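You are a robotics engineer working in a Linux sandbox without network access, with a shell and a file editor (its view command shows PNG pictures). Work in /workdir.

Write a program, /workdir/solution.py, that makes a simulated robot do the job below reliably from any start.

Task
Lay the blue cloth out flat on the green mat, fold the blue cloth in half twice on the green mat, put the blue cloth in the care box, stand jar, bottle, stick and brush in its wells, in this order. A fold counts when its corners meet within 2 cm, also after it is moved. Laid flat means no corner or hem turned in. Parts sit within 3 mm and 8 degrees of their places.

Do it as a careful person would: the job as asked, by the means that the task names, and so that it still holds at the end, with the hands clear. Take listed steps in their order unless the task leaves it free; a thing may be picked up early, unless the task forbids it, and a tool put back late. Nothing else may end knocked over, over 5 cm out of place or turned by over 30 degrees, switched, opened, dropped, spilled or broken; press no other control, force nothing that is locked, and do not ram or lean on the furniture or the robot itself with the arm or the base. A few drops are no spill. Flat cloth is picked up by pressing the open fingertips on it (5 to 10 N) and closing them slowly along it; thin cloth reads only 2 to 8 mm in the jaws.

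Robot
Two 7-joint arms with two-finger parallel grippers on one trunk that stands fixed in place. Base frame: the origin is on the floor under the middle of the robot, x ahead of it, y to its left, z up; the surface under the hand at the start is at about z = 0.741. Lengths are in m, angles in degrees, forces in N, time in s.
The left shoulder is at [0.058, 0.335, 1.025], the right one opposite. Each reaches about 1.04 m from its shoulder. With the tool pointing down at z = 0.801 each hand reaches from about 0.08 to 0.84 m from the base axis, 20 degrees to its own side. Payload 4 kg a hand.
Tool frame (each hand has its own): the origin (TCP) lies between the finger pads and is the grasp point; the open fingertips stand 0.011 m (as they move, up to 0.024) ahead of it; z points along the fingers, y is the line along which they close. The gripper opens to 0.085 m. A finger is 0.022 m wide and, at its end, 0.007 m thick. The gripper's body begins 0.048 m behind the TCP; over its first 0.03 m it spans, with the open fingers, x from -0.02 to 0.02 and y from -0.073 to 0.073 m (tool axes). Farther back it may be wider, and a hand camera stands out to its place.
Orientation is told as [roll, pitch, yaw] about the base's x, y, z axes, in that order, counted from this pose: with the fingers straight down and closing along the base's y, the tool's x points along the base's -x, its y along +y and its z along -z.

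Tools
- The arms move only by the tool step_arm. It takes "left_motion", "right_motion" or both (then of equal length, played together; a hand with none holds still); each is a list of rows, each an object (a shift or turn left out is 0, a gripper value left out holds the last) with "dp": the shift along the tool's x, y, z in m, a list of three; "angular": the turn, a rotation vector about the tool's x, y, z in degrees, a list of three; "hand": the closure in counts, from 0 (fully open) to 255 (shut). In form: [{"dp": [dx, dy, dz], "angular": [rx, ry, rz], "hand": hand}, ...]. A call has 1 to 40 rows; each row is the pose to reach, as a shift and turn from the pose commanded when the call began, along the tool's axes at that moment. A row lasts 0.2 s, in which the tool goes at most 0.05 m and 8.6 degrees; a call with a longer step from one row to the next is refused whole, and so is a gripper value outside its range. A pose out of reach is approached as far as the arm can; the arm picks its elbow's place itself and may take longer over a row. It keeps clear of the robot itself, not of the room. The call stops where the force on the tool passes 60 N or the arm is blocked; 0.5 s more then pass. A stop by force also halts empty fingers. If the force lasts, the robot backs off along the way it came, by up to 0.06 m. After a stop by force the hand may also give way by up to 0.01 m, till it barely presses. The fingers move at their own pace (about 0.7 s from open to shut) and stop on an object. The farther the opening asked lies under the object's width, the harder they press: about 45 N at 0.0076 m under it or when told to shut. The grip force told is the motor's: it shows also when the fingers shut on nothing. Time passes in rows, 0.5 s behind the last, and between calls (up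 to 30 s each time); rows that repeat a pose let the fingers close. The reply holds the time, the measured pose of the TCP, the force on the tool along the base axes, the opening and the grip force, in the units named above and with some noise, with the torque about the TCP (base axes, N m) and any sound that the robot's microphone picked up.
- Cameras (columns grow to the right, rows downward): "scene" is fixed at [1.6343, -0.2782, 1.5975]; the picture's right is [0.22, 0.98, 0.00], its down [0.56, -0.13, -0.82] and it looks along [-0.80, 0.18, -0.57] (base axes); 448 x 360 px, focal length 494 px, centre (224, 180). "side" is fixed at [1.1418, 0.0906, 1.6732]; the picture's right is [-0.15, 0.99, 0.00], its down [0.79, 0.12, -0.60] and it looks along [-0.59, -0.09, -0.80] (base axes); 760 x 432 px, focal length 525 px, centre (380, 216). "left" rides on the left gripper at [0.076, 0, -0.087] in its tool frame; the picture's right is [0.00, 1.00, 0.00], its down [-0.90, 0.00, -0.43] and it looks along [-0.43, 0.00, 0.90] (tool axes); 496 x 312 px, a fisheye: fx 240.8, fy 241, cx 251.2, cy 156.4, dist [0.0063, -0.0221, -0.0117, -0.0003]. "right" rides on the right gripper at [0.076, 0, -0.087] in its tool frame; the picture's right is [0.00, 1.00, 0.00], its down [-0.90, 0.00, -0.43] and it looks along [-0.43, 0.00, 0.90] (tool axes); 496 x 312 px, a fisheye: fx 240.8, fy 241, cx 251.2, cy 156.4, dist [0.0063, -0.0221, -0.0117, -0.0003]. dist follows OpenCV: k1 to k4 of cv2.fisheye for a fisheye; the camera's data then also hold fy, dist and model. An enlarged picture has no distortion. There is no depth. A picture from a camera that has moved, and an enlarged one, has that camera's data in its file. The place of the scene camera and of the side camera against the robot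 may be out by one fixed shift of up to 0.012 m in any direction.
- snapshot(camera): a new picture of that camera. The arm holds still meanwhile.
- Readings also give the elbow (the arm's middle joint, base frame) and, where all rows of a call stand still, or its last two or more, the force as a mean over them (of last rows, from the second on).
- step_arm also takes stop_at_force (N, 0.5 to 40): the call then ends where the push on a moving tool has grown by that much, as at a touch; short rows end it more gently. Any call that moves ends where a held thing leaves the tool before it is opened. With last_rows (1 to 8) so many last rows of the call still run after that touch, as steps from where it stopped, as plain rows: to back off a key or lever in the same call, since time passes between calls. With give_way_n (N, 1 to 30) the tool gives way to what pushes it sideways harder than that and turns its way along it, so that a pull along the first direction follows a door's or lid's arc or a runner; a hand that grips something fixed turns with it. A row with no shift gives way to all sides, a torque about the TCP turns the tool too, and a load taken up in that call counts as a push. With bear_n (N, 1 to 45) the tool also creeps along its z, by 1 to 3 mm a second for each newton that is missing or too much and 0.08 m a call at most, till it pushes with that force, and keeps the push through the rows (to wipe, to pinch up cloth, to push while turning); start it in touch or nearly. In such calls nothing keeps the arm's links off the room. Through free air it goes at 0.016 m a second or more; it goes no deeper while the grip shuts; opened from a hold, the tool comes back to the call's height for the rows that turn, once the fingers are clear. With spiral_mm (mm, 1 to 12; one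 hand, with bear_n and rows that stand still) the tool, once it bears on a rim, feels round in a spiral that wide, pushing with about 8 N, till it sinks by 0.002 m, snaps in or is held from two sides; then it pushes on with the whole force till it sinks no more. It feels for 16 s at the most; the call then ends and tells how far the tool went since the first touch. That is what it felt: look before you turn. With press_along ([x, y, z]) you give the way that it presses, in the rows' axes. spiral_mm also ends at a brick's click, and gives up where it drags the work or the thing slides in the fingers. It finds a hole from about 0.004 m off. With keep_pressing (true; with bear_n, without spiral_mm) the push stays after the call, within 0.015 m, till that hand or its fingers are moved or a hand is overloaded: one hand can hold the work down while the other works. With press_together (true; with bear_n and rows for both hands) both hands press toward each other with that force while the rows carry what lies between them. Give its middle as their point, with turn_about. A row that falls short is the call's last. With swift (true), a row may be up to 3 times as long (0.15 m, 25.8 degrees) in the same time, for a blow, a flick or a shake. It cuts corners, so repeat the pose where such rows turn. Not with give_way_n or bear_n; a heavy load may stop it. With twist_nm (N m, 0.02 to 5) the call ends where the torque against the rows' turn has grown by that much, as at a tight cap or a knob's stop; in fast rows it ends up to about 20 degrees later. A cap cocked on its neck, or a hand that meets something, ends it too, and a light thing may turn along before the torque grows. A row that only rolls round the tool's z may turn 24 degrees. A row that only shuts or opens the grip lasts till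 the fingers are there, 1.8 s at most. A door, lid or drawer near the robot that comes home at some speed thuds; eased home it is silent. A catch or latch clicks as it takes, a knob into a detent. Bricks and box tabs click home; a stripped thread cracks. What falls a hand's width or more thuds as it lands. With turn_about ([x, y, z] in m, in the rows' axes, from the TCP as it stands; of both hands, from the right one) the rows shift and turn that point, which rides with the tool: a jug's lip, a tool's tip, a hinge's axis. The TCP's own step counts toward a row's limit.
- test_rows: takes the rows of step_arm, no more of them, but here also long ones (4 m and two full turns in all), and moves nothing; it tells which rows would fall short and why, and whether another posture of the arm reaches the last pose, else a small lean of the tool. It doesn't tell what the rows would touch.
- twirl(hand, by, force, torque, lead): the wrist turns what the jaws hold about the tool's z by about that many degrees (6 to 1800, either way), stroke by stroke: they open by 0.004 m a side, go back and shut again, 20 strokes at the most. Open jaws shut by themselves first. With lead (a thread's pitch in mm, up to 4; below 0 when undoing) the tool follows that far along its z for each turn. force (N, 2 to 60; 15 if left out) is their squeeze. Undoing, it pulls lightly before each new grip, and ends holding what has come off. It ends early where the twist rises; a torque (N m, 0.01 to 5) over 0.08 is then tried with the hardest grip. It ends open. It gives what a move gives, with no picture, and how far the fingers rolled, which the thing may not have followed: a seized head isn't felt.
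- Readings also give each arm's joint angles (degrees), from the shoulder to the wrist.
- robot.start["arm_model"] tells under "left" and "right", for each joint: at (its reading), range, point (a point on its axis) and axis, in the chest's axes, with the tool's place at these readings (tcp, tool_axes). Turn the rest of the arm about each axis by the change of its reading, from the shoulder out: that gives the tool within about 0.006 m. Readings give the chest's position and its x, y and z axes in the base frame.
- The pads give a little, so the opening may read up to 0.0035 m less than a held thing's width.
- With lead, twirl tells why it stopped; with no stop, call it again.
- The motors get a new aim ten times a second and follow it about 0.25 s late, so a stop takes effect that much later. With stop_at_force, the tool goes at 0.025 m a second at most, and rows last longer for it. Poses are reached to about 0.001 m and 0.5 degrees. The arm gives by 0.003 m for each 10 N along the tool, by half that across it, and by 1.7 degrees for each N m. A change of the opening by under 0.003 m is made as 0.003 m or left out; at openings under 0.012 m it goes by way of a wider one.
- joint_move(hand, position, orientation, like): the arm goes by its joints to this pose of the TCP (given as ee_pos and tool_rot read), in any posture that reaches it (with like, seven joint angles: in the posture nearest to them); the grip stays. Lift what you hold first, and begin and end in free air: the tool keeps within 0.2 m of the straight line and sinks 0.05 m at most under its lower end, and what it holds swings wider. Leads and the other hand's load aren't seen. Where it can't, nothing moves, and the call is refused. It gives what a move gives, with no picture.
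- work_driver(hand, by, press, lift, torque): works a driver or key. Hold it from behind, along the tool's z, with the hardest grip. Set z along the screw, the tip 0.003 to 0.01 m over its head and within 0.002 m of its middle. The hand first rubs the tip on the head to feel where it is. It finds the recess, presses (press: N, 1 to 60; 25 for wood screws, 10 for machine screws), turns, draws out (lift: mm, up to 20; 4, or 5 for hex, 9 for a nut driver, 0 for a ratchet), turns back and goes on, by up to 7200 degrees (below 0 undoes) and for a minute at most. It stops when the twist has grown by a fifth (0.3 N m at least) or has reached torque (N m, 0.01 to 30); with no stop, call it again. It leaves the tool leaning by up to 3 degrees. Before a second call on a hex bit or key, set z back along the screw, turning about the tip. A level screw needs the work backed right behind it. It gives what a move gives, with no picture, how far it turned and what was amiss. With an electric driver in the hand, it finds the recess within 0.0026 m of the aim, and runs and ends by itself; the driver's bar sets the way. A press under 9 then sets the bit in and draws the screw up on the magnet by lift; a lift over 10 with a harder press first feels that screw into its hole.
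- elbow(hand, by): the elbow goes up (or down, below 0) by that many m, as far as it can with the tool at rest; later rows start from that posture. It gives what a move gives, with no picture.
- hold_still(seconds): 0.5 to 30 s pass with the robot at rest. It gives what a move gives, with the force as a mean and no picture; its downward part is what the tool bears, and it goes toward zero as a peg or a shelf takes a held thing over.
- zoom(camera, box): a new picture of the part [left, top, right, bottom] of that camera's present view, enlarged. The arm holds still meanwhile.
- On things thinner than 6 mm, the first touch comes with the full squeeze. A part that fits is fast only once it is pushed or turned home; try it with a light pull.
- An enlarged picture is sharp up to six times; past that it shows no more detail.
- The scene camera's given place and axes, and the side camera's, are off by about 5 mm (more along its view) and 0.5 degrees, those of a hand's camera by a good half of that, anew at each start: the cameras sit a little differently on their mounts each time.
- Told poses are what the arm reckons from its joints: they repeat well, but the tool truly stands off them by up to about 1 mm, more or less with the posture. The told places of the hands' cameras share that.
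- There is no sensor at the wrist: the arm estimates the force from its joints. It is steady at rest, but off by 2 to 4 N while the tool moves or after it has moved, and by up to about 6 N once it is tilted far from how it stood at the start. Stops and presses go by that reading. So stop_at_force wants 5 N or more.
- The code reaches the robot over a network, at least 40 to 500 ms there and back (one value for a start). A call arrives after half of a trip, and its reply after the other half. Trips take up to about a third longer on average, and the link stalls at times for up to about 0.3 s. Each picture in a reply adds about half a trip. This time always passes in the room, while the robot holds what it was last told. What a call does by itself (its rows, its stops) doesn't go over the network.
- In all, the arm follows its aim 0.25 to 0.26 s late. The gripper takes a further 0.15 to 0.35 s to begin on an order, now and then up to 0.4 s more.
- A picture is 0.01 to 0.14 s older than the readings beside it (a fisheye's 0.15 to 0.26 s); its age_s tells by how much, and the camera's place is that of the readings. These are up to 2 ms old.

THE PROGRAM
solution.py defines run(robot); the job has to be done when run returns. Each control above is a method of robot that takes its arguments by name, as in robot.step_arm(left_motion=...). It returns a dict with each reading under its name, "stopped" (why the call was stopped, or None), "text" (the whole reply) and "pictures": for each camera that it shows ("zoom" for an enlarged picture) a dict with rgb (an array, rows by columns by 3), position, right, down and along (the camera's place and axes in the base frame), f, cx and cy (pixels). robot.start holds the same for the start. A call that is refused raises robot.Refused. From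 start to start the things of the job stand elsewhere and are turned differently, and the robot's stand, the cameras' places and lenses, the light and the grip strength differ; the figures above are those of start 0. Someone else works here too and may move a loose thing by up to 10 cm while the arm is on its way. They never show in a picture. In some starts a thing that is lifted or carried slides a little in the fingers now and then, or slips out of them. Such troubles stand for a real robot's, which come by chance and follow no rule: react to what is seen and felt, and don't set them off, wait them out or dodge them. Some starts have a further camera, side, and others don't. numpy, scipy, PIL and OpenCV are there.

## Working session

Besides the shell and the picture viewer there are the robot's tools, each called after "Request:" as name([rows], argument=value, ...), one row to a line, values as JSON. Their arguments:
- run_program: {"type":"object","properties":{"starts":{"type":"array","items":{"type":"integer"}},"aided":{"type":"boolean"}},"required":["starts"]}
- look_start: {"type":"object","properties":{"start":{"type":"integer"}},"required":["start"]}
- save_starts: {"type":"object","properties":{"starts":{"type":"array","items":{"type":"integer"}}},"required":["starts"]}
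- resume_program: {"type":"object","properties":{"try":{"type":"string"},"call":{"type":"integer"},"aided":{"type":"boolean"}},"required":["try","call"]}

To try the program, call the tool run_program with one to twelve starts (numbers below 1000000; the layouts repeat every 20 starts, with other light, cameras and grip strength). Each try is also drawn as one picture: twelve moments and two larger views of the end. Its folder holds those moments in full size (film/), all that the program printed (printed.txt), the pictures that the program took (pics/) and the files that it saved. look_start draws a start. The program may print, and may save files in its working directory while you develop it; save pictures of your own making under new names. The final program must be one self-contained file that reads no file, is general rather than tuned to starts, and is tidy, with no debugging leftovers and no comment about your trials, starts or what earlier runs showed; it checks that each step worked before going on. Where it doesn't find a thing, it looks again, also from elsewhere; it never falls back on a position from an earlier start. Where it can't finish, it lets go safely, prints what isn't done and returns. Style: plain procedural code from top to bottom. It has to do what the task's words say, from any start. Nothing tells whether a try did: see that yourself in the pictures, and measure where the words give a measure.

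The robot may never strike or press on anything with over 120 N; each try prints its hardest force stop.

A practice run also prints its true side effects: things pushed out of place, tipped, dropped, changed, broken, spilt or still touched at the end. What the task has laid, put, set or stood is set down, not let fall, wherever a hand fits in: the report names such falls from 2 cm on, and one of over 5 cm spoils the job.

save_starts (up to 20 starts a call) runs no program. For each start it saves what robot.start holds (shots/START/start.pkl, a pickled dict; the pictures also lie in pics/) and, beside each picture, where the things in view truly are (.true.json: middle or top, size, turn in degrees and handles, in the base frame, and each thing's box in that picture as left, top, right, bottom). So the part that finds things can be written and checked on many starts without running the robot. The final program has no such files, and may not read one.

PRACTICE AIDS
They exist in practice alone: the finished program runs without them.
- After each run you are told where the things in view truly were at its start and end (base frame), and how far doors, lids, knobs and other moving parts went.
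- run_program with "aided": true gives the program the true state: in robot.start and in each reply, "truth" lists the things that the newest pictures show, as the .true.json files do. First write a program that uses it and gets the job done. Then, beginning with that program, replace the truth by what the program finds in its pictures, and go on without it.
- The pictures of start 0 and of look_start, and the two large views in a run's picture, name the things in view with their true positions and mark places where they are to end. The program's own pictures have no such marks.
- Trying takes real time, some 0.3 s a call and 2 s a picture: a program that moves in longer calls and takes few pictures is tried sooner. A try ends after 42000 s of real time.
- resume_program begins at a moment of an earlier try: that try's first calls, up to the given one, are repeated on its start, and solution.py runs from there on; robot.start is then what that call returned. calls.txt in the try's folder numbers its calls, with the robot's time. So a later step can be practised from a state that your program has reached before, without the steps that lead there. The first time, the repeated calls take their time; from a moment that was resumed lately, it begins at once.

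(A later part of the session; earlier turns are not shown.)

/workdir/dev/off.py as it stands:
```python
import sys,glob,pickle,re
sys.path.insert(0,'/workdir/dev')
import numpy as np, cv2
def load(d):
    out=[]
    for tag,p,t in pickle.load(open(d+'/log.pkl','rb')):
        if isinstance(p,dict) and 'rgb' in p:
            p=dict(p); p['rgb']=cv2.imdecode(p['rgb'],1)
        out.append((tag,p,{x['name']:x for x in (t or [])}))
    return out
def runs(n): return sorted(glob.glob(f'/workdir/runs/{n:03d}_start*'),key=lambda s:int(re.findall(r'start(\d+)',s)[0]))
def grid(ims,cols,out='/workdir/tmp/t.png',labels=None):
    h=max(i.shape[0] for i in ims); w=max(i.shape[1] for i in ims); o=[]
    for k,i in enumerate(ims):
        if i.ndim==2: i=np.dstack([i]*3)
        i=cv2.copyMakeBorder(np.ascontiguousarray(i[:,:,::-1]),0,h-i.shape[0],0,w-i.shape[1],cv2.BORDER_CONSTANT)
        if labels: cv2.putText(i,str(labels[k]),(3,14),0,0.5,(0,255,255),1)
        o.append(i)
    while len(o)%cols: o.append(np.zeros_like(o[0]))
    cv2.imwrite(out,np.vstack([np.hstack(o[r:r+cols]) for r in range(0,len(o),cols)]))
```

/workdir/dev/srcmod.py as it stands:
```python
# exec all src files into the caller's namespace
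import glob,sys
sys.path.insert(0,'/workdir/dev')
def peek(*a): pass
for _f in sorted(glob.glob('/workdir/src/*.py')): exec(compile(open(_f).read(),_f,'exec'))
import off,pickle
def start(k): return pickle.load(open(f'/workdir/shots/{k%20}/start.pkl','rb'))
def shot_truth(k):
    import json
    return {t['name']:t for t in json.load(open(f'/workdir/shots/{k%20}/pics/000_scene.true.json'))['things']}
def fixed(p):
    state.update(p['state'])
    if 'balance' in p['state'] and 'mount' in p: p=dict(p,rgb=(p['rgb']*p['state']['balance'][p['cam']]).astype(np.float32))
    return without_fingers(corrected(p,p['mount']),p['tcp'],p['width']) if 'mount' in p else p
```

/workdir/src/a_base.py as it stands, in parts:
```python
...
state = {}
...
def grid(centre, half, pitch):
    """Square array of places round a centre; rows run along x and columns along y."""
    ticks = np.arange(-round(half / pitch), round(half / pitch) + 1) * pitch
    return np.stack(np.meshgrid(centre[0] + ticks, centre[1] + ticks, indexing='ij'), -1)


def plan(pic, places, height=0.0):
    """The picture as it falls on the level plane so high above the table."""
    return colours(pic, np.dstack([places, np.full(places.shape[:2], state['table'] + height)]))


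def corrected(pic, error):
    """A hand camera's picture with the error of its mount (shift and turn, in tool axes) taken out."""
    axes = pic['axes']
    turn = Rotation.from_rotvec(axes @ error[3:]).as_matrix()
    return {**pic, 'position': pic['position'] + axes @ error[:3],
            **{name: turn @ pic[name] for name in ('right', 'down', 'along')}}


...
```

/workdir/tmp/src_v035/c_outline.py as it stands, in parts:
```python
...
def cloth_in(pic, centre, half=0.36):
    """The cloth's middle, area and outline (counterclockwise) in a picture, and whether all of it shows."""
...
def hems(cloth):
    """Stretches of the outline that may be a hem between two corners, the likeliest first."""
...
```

```bash
cd /workdir; ls dev tmp | head -150; cat tmp/v7.py
```

```text
dev:
e1.py
e10.py
e11.py
e12.py
e13.py
e14.py
e2.py
e3.py
e4.py
e5.py
e6.py
e7.py
e8.py
e9.py
fake.py
lib.py
mk.sh
mkres.py
off.py
plans.py
s1.py
saved.py
show.py
srcmod.py
u1.py
u10.py
u2.py
u3.py
u4.py
u5.py
u6.py
u7.py
u8.py
u9.py
wrap.py
x1.py
x2.py
x3.py

tmp:
R.pkl
a.png
args
b.png
ce.py
cs.py
cs2.py
d2.py
data.py
dt.py
dt2.py
dv.py
e1.py
e2.py
ed.py
fk.py
fl.py
heaps.py
log.pkl
m0.png
m1.png
mont.py
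notes.txt
o5.txt
q1.py
src_v020
src_v026
src_v027
src_v028
src_v029
src_v030
src_v031
src_v035
st.py
steps.txt
t.png
t1.png
t1.py
t2.png
tile.py
v.py
v1.py
v2.py
v3.py
v4.py
v5.py
v6.py
v7.py
v8.py
x.py
import sys,glob,re
for d in sorted(glob.glob(f'/workdir/runs/{int(sys.argv[1]):03d}_start*')):
    out=[]
    for l in open(d+'/notes.txt'):
        w=l.split()
        if w[1]=='cloth':
            m=re.match(r'\S+ cloth (?:\(([\d.]+), \[(.*?)\]\)|None) sides \[(.*?)\] gaps \[(.*?)\] slack (\S+)',l)
            a=float(m[1] or 0)
            out.append(f'{a:.2f}'+(f'(g{max(map(int,m[4].split(",")))} s{m[5]})' if a>0.85 else ''))
        elif w[1]=='hem': out.append(('N' if 'neat True' in l else 'r')+('near' if ' -1.0 ' in l else 'far'))
        elif w[1] in('haul','stretch'): out.append(w[1][:2])
        elif w[1]=='pinch' and (', 0.0,' in l): out.append('MISS')
    print(d.split('start')[-1],' '.join(out))
```

```bash
cd /workdir; for r in 27 30 31 36; do echo == $r; python3 tmp/v7.py $r; done; diff tmp/src_v035/e_spread.py src/e_spread.py; diff tmp/src_v030/e_spread.py tmp/src_v035/e_spread.py; cat dev/plans.py dev/show.py tmp/v8.py
```

```text
== 27
== 30
23 0.28 ha 0.73 Nfar MISS 0.71 Nfar 0.78 Nfar MISS 0.72 Nfar 0.55 Nnear 0.98(g5 s13) 0.50 rfar 0.24 0.26
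26 0.27 ha 0.76 Nfar 0.79 Nnear 0.93(g7 s54) st 0.98(g7 s16) 0.50 rfar MISS rfar rfar rfar 0.44
27 0.24 ha 0.66 Nfar 0.82 Nnear 0.97(g5 s12) 0.53 rfar 0.26 0.27
29 0.24 ha 0.82 Nfar 0.82 Nnear 0.96(g6 s20) 0.51 rfar 0.27 0.26
32 0.27 ha 0.64 rfar 0.86(g21 s49) Nnear 0.93(g8 s34) st 0.98(g8 s12) 0.53 rfar 0.26 0.27
33 0.30 ha 0.66 rfar 0.66 rfar 0.87(g12 s49) Nnear 0.95(g8 s37) st 0.98(g7 s14) 0.52 rfar 0.26 0.27
34 0.24 ha 0.65 Nfar 0.81 Nnear 0.97(g8 s17) 0.51 rfar 0.26 0.26
35 0.27 ha 0.77 Nfar 0.83 Nnear 0.93(g7 s37) st 0.89(g7 s28) st 0.93(g7 s36) Nfar 0.86(g14 s51) Nnear
36 0.21 ha 0.63 Nnear 0.65 Nfar 0.85 Nnear 0.95(g9 s29) st 0.98(g6 s9) 0.50 rfar rfar 0.29 0.27
37 0.25 ha 0.79 Nfar 0.79 Nnear 0.99(g7 s10) 0.53 rfar 0.26 0.26
38 0.27 ha 0.34 ha 0.81 Nfar 0.79 Nnear 0.94(g5 s49) st 0.98(g5 s14) 0.51 rfar 0.26 0.27
39 0.25 ha 0.55 rfar 0.61 Nnear 0.80 st 0.83 st 0.86(g9 s55) Nnear 0.92(g7 s30) st 0.93(g11 s23) 0.49 rfar 0.26 0.27
== 31
22 0.28 ha 0.80 Nfar 0.84 Nnear 0.95(g7 s39) st 0.99(g5 s13) 0.50 rfar 0.27 0.30
23 0.28 ha 0.74 Nfar 0.80 Nnear 0.98(g6 s10) 0.50 rfar 0.28 0.25
24 0.27 ha 0.80 Nfar 0.83 Nnear 1.00(g6 s9) 0.50 MISS 0.50
26 0.27 ha 0.78 Nfar 0.85 Nnear 0.96(g5 s24) st 0.96(g8 s24) st 0.94(g9 s22) Nfar MISS 0.93(g11 s25) Nfar
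27 0.24 ha 0.67 Nnear 0.60 Nfar 0.79 Nnear 0.95(g7 s12) 0.50 rfar 0.25 0.26
28 0.29 ha 0.59 rnear 0.70 Nnear MISS 0.67 Nnear 0.60 Nfar 0.77 Nnear
31 0.25 ha 0.76 Nfar 0.82 Nnear 0.85 st 0.90(g11 s41) st 0.94(g8 s22) Nnear
32 0.27 ha 0.62 Nfar 0.82 Nnear 0.94(g7 s34) st 0.92(g10 s42) st 0.96(g10 s9) Nnear
33 0.30 ha 0.60 Nfar 0.85 Nnear 0.96(g9 s12) 0.93(g8 s27) rfar 0.49 0.49
34 0.24 ha 0.75 rfar 0.90(g17 s32) Nnear 0.96(g7 s34) st 0.94(g14 s18) Nnear
37 0.25 ha 0.62 Nfar 0.79 Nnear 1.00(g5 s5) 0.53 rfar 0.27 0.27
38 0.27 ha 0.34 ha 0.70 Nfar 0.78 Nnear 0.98(g6 s12) 0.52 rfar 0.27 0.26
== 36
20 0.27 ha 0.28 ha 0.76 Nfar 0.84 Nfar 0.71 Nnear 0.94(g11 s19) 0.50
21 0.26 ha 0.27 ha 0.70 rfar 0.90(g17 s38) Nnear 0.98(g10 s16) 0.49 0.28 0.28 0.28 0.28 0.28 0.28 0.28
22 0.28 ha 0.78 Nfar 0.82 Nnear 0.95(g8 s33) st 0.96(g8 s15) 0.50 0.27 0.27
25 0.28 ha 0.80 Nfar 0.83 Nnear 0.92(g9 s29) st 0.91(g11 s32) Nnear 0.85 Nfar
27 0.24 ha 0.80 rfar 0.82 Nnear 0.89(g16 s37) st 0.84 Nnear 0.89(g9 s49) st 0.92(g8 s37) Nnear
28 0.29 ha 0.28 ha 0.57 Nfar 0.80 Nfar 0.62 Nnear 0.86(g12 s36) st 0.82 Nfar
30 0.28 ha 0.79 rfar MISS 0.77 Nnear 0.65 Nfar 0.85 Nnear 0.98(g9 s23) st 0.96(g9 s14) 0.51 0.28 0.27
31 0.25 ha 0.79 Nfar 0.79 Nfar MISS 0.75 Nnear 0.90(g8 s35) st 0.94(g9 s25) Nnear 0.97(g5 s20) 0.53
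32 0.27 ha 0.79 rfar 0.80 Nnear 0.86(g14 s40) st 0.92(g12 s39) rfar MISS 0.90(g21 s43) rfar MISS
34 0.24 ha 0.76 rfar 0.87(g20 s41) Nnear 0.87(g6 s79) st 0.87(g6 s79) Nfar 0.82 Nnear MISS 0.81 Nfar MISS 0.85 ha
35 0.27 ha 0.74 Nfar 0.80 Nfar MISS 0.76 Nfar 0.58 Nnear 0.96(g6 s34) st 0.96(g8 s15) 0.51 0.27 0.27
39 0.25 ha 0.25 ha 0.26 ha 0.30 rfar 0.40 Nfar 0.68 Nfar
40c40,41
<     middle, tip, inward = hold['middle'] + [0.028, 0], 14, 0.008
---
>     middle, tip, inward, spread = hold['middle'] + [DEV['rear'], 0], 14, 0.005, DEV['spread']
>     carry(hold, (middle - [0.01, 0], 0.04, (-12, 0)), (middle, 0.015, (0, 0)), speed=0.06)
43c44,45
<     carry(hold, (middle, 0.005, (-12, 0)), (middle, 0.004, (tip, 0)), speed=0.05)
---
>     carry(hold, (middle, 0.004, (tip, 0)), speed=0.05)
>     peek('landed', above(middle), 0.2)
47,48c49,50
<     drawn = np.interp(range(len(widths)), [5, 13], [0, 1])
<     knead(widths, {hand: np.c_[-0.07 * drawn, (inward + 0.003) * SIGN[hand] * drawn, rise] for hand in HANDS}, 5)
---
>     drawn, apart_by = (np.interp(range(len(widths)), rows, [0, 1]) for rows in ([5, 13], [2, 11]))
>     knead(widths, {hand: np.c_[-0.075 * drawn, (inward + spread) * SIGN[hand] * apart_by, rise] for hand in HANDS}, 5)
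95,99c97,99
<     """Stretch the nearly flat cloth along its slackest thread, a second time if need be."""
<     for _ in range(2):
<         short, ends = threads(cloth)
<         if short.max() < tolerance or cloth['area'] < 0.85 * HEM ** 2 or missing(cloth).max() > 0.02:
<             break
---
>     """Stretch the nearly flat cloth along its slackest thread."""
>     short, ends = threads(cloth)
>     if short.max() > tolerance and cloth['area'] > 0.9 * HEM ** 2 and missing(cloth).max() < 0.02:
101,102c101
<         if not stretch_out(cloth, ends[np.argmax(short)], short.max()):
<             break
---
>         stretch_out(cloth, ends[np.argmax(short)], short.max())
114c114
<         tolerance = min(0.019 + 0.001 * attempt, 0.026)
---
>         tolerance = min(0.018 + 0.0005 * attempt, 0.021)
# python3 dev/plans.py RUN [starts] [regex] [half] [cols]: plan views of logged looks with true corners
import sys,re; sys.path.insert(0,'/workdir/dev')
from srcmod import *
n=int(sys.argv[1]); st=sys.argv[2].split(',') if len(sys.argv)>2 and sys.argv[2]!='all' else None; pat=sys.argv[3] if len(sys.argv)>3 else 'look_at_cloth'
half=float(sys.argv[4]) if len(sys.argv)>4 else 0.25; cols=int(sys.argv[5]) if len(sys.argv)>5 else 8; W=min(1900//cols,400); ims=[]; lab=[]
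for d in off.runs(n):
    s=d.split('start')[-1]
    if st and s not in st: continue
    for i,(tag,p,T) in enumerate(off.load(d)):
        if not(re.search(pat,tag) and isinstance(p,dict) and 'rgb' in p) or 'model' in p and p['model']=='fisheye' or p['cam'] not in HANDS: continue
        state['table']=p['state']['table']; p=corrected(p,p['mount']); c=np.array(T['blue cloth']['centre'][:2]) if 'blue cloth' in T else p['state']['cloth']
        im=plan(p,grid(c,half,2*half/W)).astype(np.uint8).copy()
        for k,P in enumerate(T.get('blue cloth',{}).get('own_corners',[])):
            u=(int((P[1]-c[1]+half)/(2*half/W)),int((P[0]-c[0]+half)/(2*half/W))); cv2.circle(im,u,2,(255,0,0) if P[2]<0.7455 else (255,255,0),-1)
        ims.append(im); lab.append(f"{s} #{i} t{p['time']:.0f}")
off.grid(ims,cols,labels=lab)
import sys; sys.path.insert(0,'/workdir/dev')
from off import *
n=int(sys.argv[1]); w=int(sys.argv[2]); cols=int(sys.argv[3]); pat=sys.argv[4] if len(sys.argv)>4 else '.'; st=sys.argv[5].split(',') if len(sys.argv)>5 else None
ims=[];lab=[]
for d in runs(n):
    s=d.split('start')[-1]
    if st and s not in st: continue
    for i,(tag,p,t) in enumerate(load(d)):
        if re.search(pat,tag) and isinstance(p,dict) and 'rgb' in p:
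            k=w/max(p['rgb'].shape[:2]); ims.append(cv2.resize(p['rgb'],None,fx=k,fy=k,interpolation=cv2.INTER_AREA)); lab.append(f'{s} {i} {tag}')
grid(ims,cols,labels=lab)
import sys,re; sys.path.insert(0,'/workdir/dev')
from srcmod import *
ims=[];lab=[]
for a in sys.argv[1:]:
    n,s,t=a.split(':')
    for i,(tag,p,T) in enumerate(off.load(f'/workdir/runs/{int(n):03d}_start{s}')):
        if 'look_at_cloth' in tag and isinstance(p,dict) and p.get('model')!='fisheye' and abs(p['time']-float(t))<2:
            state['table']=p['state']['table']; p=corrected(p,p['mount']); c=np.array(T['blue cloth']['centre'][:2])
            im=plan(p,grid(c,0.2,0.0007))[:230]; g=im.mean(-1); m=np.median(g[150:220,150:400]); im=np.clip((im-im[150:220,150:400].mean((0,1)))*3+[110,140,190],0,255).astype(np.uint8)
            ims.append(im); lab.append(a)
off.grid(ims,3,labels=lab)Traceback (most recent call last):
  File "/workdir/tmp/v7.py", line 8, in <module>
    a=float(m[1] or 0)
            ~^^^
TypeError: 'NoneType' object is not subscriptable
```

```bash
cd /workdir; python3 dev/plans.py 31 22,24,26,31,32,34 look_at_cloth 0.25 7; python3 -c "
import cv2; print(cv2.imread('/workdir/tmp/t.png').shape)"
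```

```text
(1638, 1911, 3)
```

View /workdir/tmp/t.png

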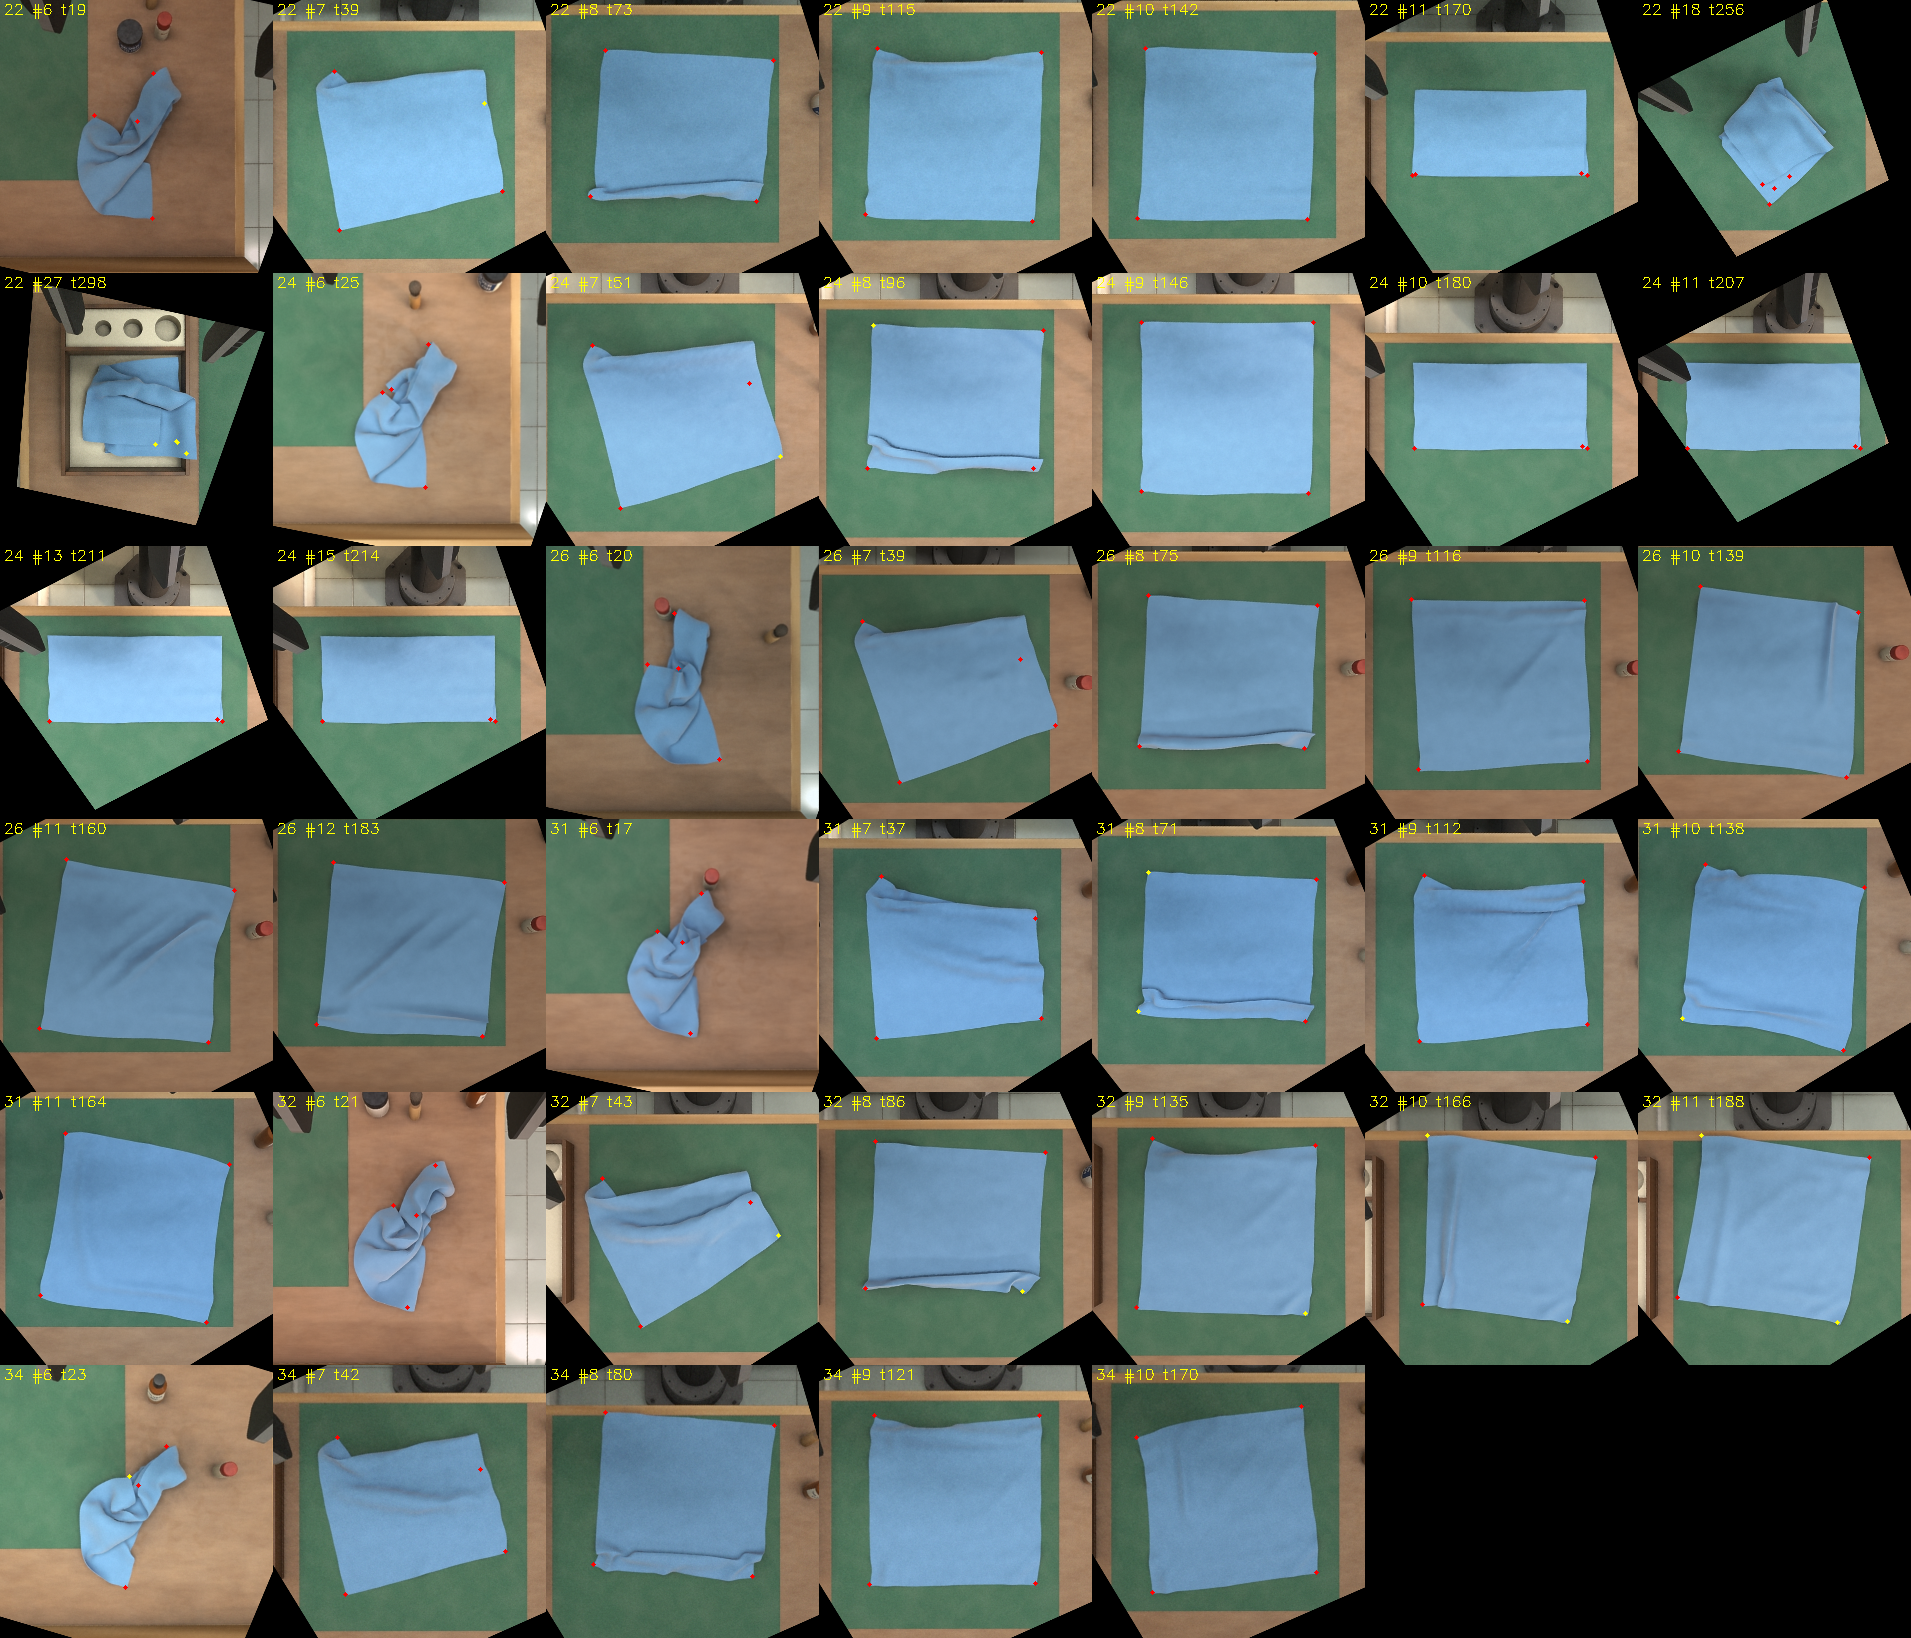

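```bash
cd /workdir; cat > tmp/v9.py <<'E'
import sys,glob,re,numpy as np
n=int(sys.argv[1]); 
for d in sorted(glob.glob(f'/workdir/runs/{n:03d}_start*')):
    if len(sys.argv)>2 and d.split('start')[-1] not in sys.argv[2].split(','): continue
    L=open(d+'/steps.txt').read().split('\n'); idx=[i for i,l in enumerate(L) if 'stroke_out' in l]
    if not idx: continue
    i0=idx[0]; i1=i0
    while i1+1 in idx or i1+2 in idx: i1+=1
    print(d.split('start')[-1])
    for l in L[i0-1:i1+9]:
        m=re.match(r'(\d+) (\S+) (\S+) (\S+) L(\[.*?\]) (\S+) R(\[.*?\]) (\S+) .*?(\[\[.*\]\]|None)$',l)
        if not m: continue
        C=np.array(eval(m[9])) if m[9]!='None' else np.zeros((4,3)); l_,r_=eval(m[5]),eval(m[7])
        print('  ',m[2],m[3][:4],m[4][-22:],'L',np.round(np.array(l_)*1000).astype(int).tolist(),m[6],'R',np.round(np.array(r_)*1000).astype(int).tolist(),np.round(C[:,:2]*1000).astype(int).tolist())
E
python3 tmp/v9.py 36 22,25,27,34; python3 dev/show.py 36 380 5 landed
```

```text
22
   124.3 step lay/carry L [490, 61, 809] 0.002 R [491, -224, 808] [[475, 76], [743, 46], [719, -258], [470, -231]]
   126.4 step stroke_out/carry L [519, 62, 779] 0.002 R [519, -224, 779] [[506, 77], [743, 46], [719, -258], [504, -230]]
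   128.0 step stroke_out/carry L [514, 58, 770] 0.002 R [515, -219, 769] [[505, 72], [743, 46], [719, -258], [504, -224]]
   129.7 step press/bear L [514, 58, 770] 0.002 R [515, -218, 769] [[506, 72], [743, 46], [719, -258], [504, -224]]
   133.8 step knead/bear L [443, 75, 759] 0.052 R [443, -236, 759] [[426, 88], [739, 52], [711, -253], [433, -237]]
   135.4 step let_go/lift L [443, 75, 829] 0.05 R [443, -235, 829] [[421, 88], [731, 60], [708, -246], [426, -228]]
   139.1 step ad_cloth/look_at_cloth L [480, 421, 1023] 0.0848 R [532, -104, 1113] [[421, 88], [731, 60], [708, -246], [426, -228]]
   143.6 step stretch_out/land L [480, -214, 810] 0.0176 R [656, -470, 962] [[421, 88], [731, 60], [708, -246], [426, -228]]
   146.6 step stretch_out/land L [479, -213, 813] 0.0176 R [662, -221, 814] [[421, 88], [731, 60], [708, -246], [426, -228]]
   148.1 step stretch_out/land L [476, -213, 773] 0.0176 R [664, -222, 772] [[421, 88], [731, 60], [708, -246], [415, -224]]
   149.4 step press/bear L [477, -214, 770] 0.018 R [662, -222, 769] [[421, 88], [731, 60], [708, -246], [413, -223]]
25
   122.5 step lay/carry L [440, 61, 809] 0.002 R [440, -223, 809] [[422, 77], [693, 49], [669, -258], [424, -236]]
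   124.3 step stroke_out/carry L [471, 62, 781] 0.002 R [470, -222, 780] [[455, 78], [693, 49], [669, -258], [456, -235]]
   125.7 step stroke_out/carry L [465, 58, 769] 0.002 R [464, -217, 769] [[455, 73], [693, 49], [669, -258], [456, -229]]
   127.0 step press/bear L [465, 58, 769] 0.002 R [464, -217, 768] [[455, 74], [693, 49], [669, -258], [457, -229]]
   131.1 step knead/bear L [402, 72, 757] 0.0532 R [394, -234, 758] [[387, 85], [664, 70], [662, -239], [383, -239]]
   132.2 step let_go/lift L [396, 75, 800] 0.0488 R [395, -234, 809] [[366, 86], [659, 74], [660, -235], [377, -230]]
   133.4 step let_go/lift L [402, 72, 827] 0.0488 R [395, -233, 828] [[363, 83], [659, 74], [660, -235], [374, -229]]
   137.0 step ad_cloth/look_at_cloth L [479, 422, 1025] 0.0848 R [484, -105, 1113] [[363, 83], [659, 74], [660, -235], [374, -229]]
   141.2 step stretch_out/land L [429, -216, 812] 0.0175 R [606, -466, 964] [[363, 83], [659, 74], [660, -235], [374, -229]]
   143.2 step stretch_out/land L [426, -215, 814] 0.0175 R [613, -213, 814] [[363, 83], [659, 74], [660, -235], [374, -229]]
   144.6 step stretch_out/land L [425, -215, 774] 0.0175 R [614, -216, 774] [[363, 83], [659, 74], [660, -235], [374, -229]]
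27
   136.3 step lay/carry L [500, 99, 807] 0.002 R [501, -156, 807] [[501, 136], [710, 106], [758, -165], [484, -169]]
   138.3 step stroke_out/carry L [530, 99, 778] 0.002 R [530, -157, 778] [[532, 136], [710, 106], [758, -165], [516, -170]]
   139.9 step stroke_out/carry L [525, 94, 768] 0.002 R [525, -153, 769] [[531, 131], [710, 106], [758, -165], [515, -166]]
   141.6 step press/bear L [525, 94, 768] 0.002 R [524, -153, 769] [[529, 131], [710, 106], [758, -165], [515, -166]]
   146.7 step knead/bear L [460, 109, 756] 0.0537 R [455, -168, 757] [[449, 143], [705, 110], [754, -164], [444, -179]]
   148.0 step let_go/lift L [456, 110, 808] 0.0493 R [453, -170, 812] [[441, 141], [704, 111], [752, -163], [439, -174]]
   149.2 step let_go/lift L [460, 108, 827] 0.0493 R [455, -168, 828] [[441, 141], [704, 111], [752, -163], [439, -174]]
   152.6 step ad_cloth/look_at_cloth L [481, 420, 1024] 0.0851 R [543, -56, 1111] [[441, 141], [704, 111], [752, -163], [439, -174]]
   155.9 step stretch_out/land L [539, 48, 811] 0.0185 R [544, -122, 812] [[441, 141], [704, 111], [752, -163], [439, -174]]
   157.2 step stretch_out/land L [538, 50, 773] 0.0185 R [542, -123, 772] [[441, 141], [704, 111], [752, -163], [439, -174]]
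   158.6 step press/bear L [538, 48, 769] 0.0185 R [542, -122, 769] [[441, 141], [704, 111], [752, -163], [439, -174]]
34
   121.4 step lay/carry L [551, 61, 810] 0.002 R [552, -220, 809] [[536, 79], [805, 67], [807, -237], [529, -229]]
   123.2 step stroke_out/carry L [582, 61, 781] 0.002 R [582, -220, 781] [[571, 78], [805, 67], [807, -237], [563, -229]]
   125.4 step stroke_out/carry L [575, 56, 769] 0.002 R [576, -217, 772] [[565, 73], [805, 67], [807, -237], [561, -221]]
   126.9 step press/bear L [575, 56, 769] 0.002 R [576, -217, 772] [[565, 73], [805, 67], [807, -237], [561, -221]]
   131.0 step knead/bear L [510, 73, 758] 0.0515 R [505, -234, 759] [[508, 74], [760, 83], [783, -223], [481, -240]]
   132.4 step let_go/lift L [507, 73, 823] 0.0493 R [505, -234, 828] [[492, 67], [754, 84], [780, -222], [475, -233]]
   135.6 step ad_cloth/look_at_cloth L [480, 420, 1025] 0.0853 R [592, -101, 1113] [[492, 67], [754, 84], [780, -222], [475, -233]]
   137.9 step smooth/look_at_cloth L [480, 420, 1026] 0.0853 R [582, -102, 1114] [[492, 67], [754, 84], [780, -222], [475, -233]]
   141.9 step pinch/land L [718, 67, 808] 0.04 R [744, -212, 809] [[492, 67], [754, 84], [780, -222], [475, -233]]
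   143.2 step pinch/land L [717, 68, 770] 0.04 R [743, -211, 771] [[492, 67], [754, 84], [780, -222], [475, -233]]
   144.5 step press/bear L [718, 68, 766] 0.0405 R [743, -212, 765] [[492, 67], [755, 83], [780, -222], [475, -233]]
```

View /workdir/tmp/t.png

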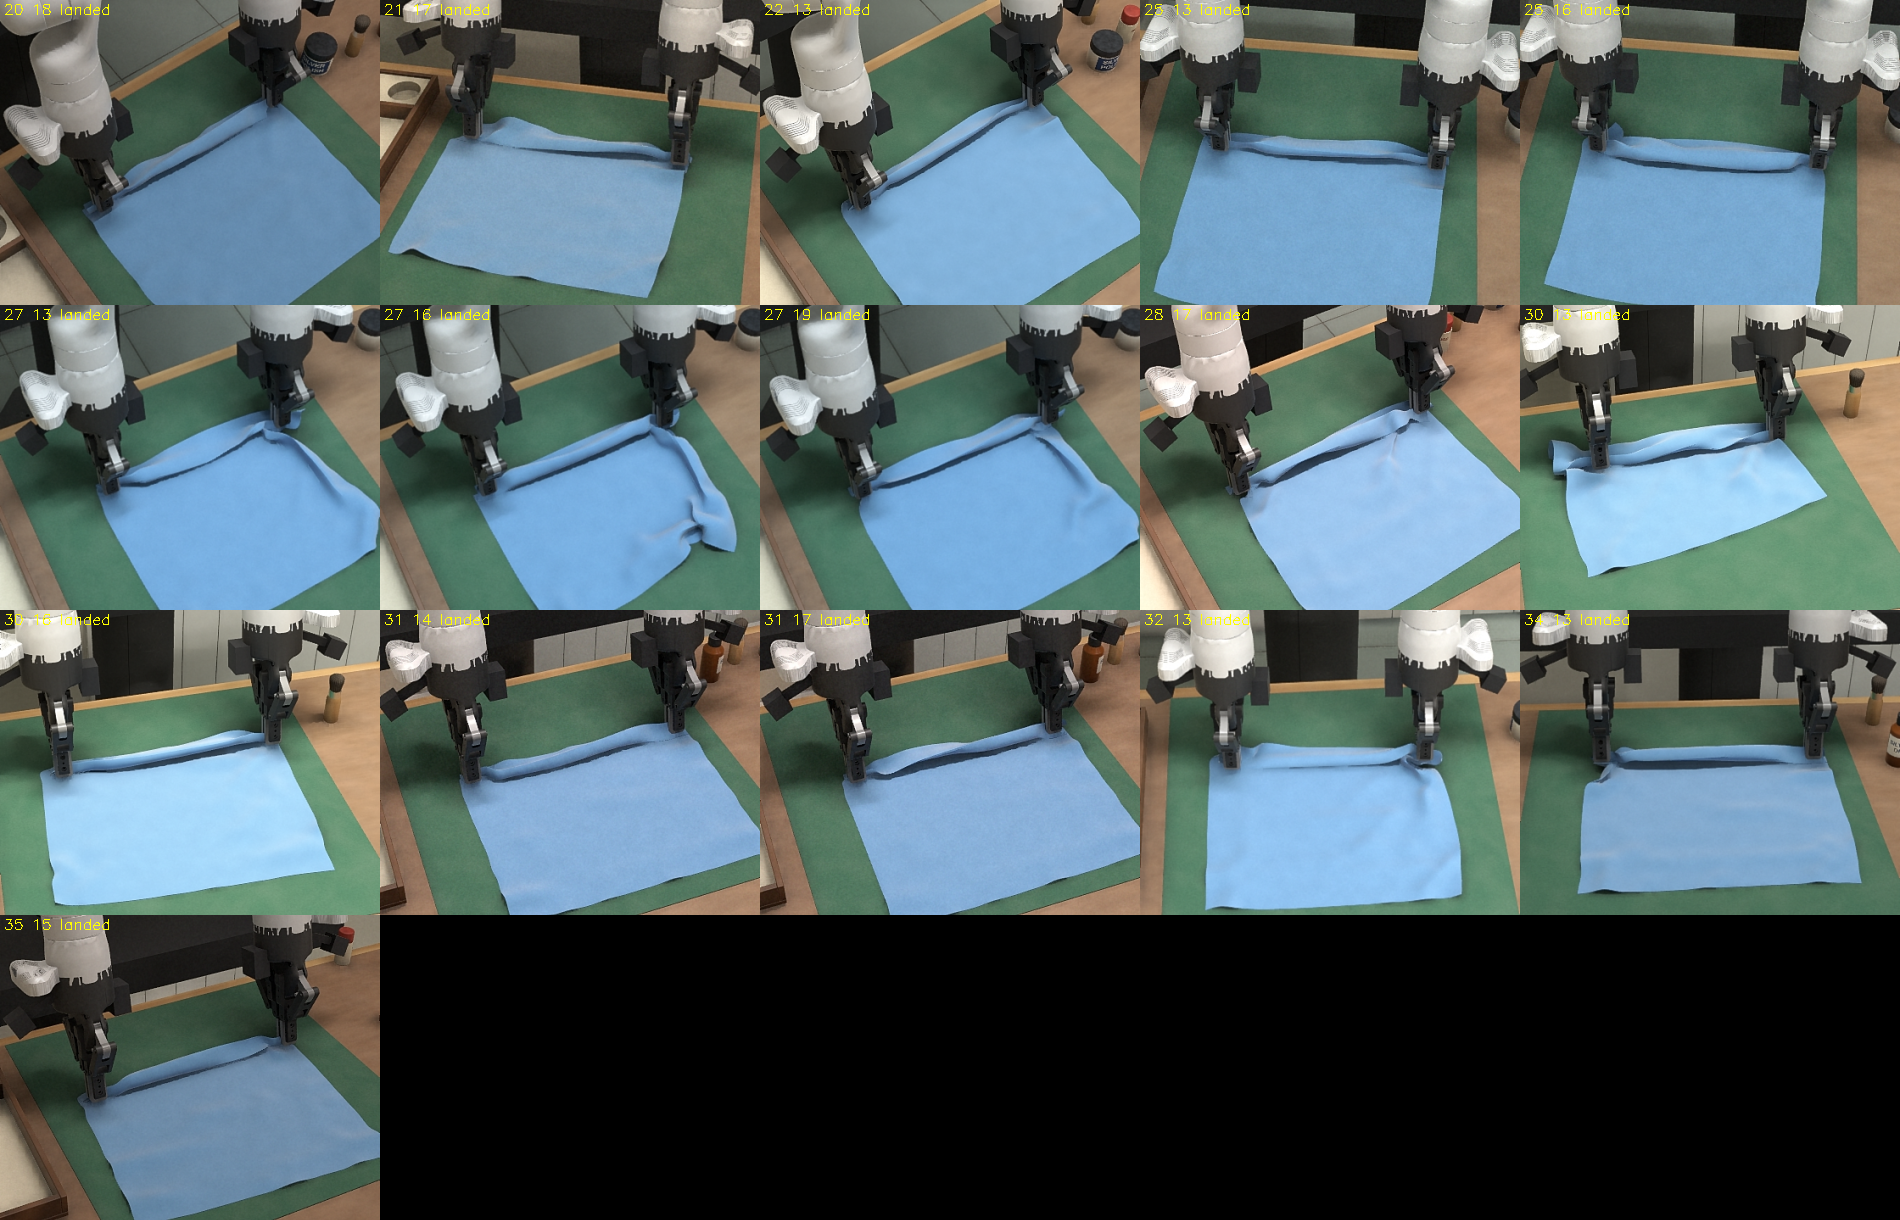

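```bash
cd /workdir; cat dev/srcmod.py; cat > tmp/hp.py <<'E'
import sys,re; sys.path.insert(0,'/workdir/dev')
from srcmod import *
import pickle
H={}
for n in (18,19,23,27,28,29,30,31,36):
    for d in off.runs(n):
        s=int(d.split('start')[-1])%20
        try: L=off.load(d)
        except Exception: continue
        for i,(tag,p,T) in enumerate(L):
            if 'look_at_cloth' in tag and isinstance(p,dict) and p.get('model')!='fisheye' and 'blue cloth' in T and 'state' in p:
                H[s]=(n,p,T); break
pickle.dump(H,open('/workdir/tmp/heaps.pkl','wb'))
E
python3 tmp/hp.py; cat > tmp/hq.py <<'E'
import sys,re; sys.path.insert(0,'/workdir/dev')
from srcmod import *
import pickle
H=pickle.load(open('/workdir/tmp/heaps.pkl','rb')); ims=[];lab=[]; half=0.2; W=370
for s in sorted(H):
    n,p,T=H[s]; state.update(p['state']); p=corrected(p,p['mount']); c=np.array(T['blue cloth']['centre'][:2])
    p['rgb']=(p['rgb']*state['balance'][p['cam']]).astype(np.float32)
    im=np.clip(plan(p,grid(c,half,2*half/W)),0,255).astype(np.uint8).copy(); U=lambda P:(int((P[1]-c[1]+half)/(2*half/W)),int((P[0]-c[0]+half)/(2*half/W)))
    for k,P in enumerate(T['blue cloth']['own_corners']): cv2.putText(im,str(k),U(P),0,0.5,(255,0,0),1); cv2.circle(im,U(P),2,(255,0,0),-1)
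    cloth=cloth_in(p,c); hs=hems(cloth)
    for j,(sc,h) in enumerate(hs[:2]):
        cv2.polylines(im,[np.array([U(q) for q in h])+3*j],False,[(255,255,0),(255,0,255)][j],1)
    if 'haul_corner' in globals(): cv2.circle(im,U(haul_corner(cloth,0)),7,(255,255,255),2)
    ims.append(im); lab.append(f'{s} r{n} '+' '.join(f'{h[0]:.2f}' for h in hs[:2]))
off.grid(ims,5,labels=lab)
E
python3 tmp/hq.py
```

```text
# exec all src files into the caller's namespace
import glob,sys
sys.path.insert(0,'/workdir/dev')
def peek(*a): pass
for _f in sorted(glob.glob('/workdir/src/*.py')): exec(compile(open(_f).read(),_f,'exec'))
import off,pickle
def start(k): return pickle.load(open(f'/workdir/shots/{k%20}/start.pkl','rb'))
def shot_truth(k):
    import json
    return {t['name']:t for t in json.load(open(f'/workdir/shots/{k%20}/pics/000_scene.true.json'))['things']}
def fixed(p):
    state.update(p['state'])
    if 'balance' in p['state'] and 'mount' in p: p=dict(p,rgb=(p['rgb']*p['state']['balance'][p['cam']]).astype(np.float32))
    return without_fingers(corrected(p,p['mount']),p['tcp'],p['width']) if 'mount' in p else p
```

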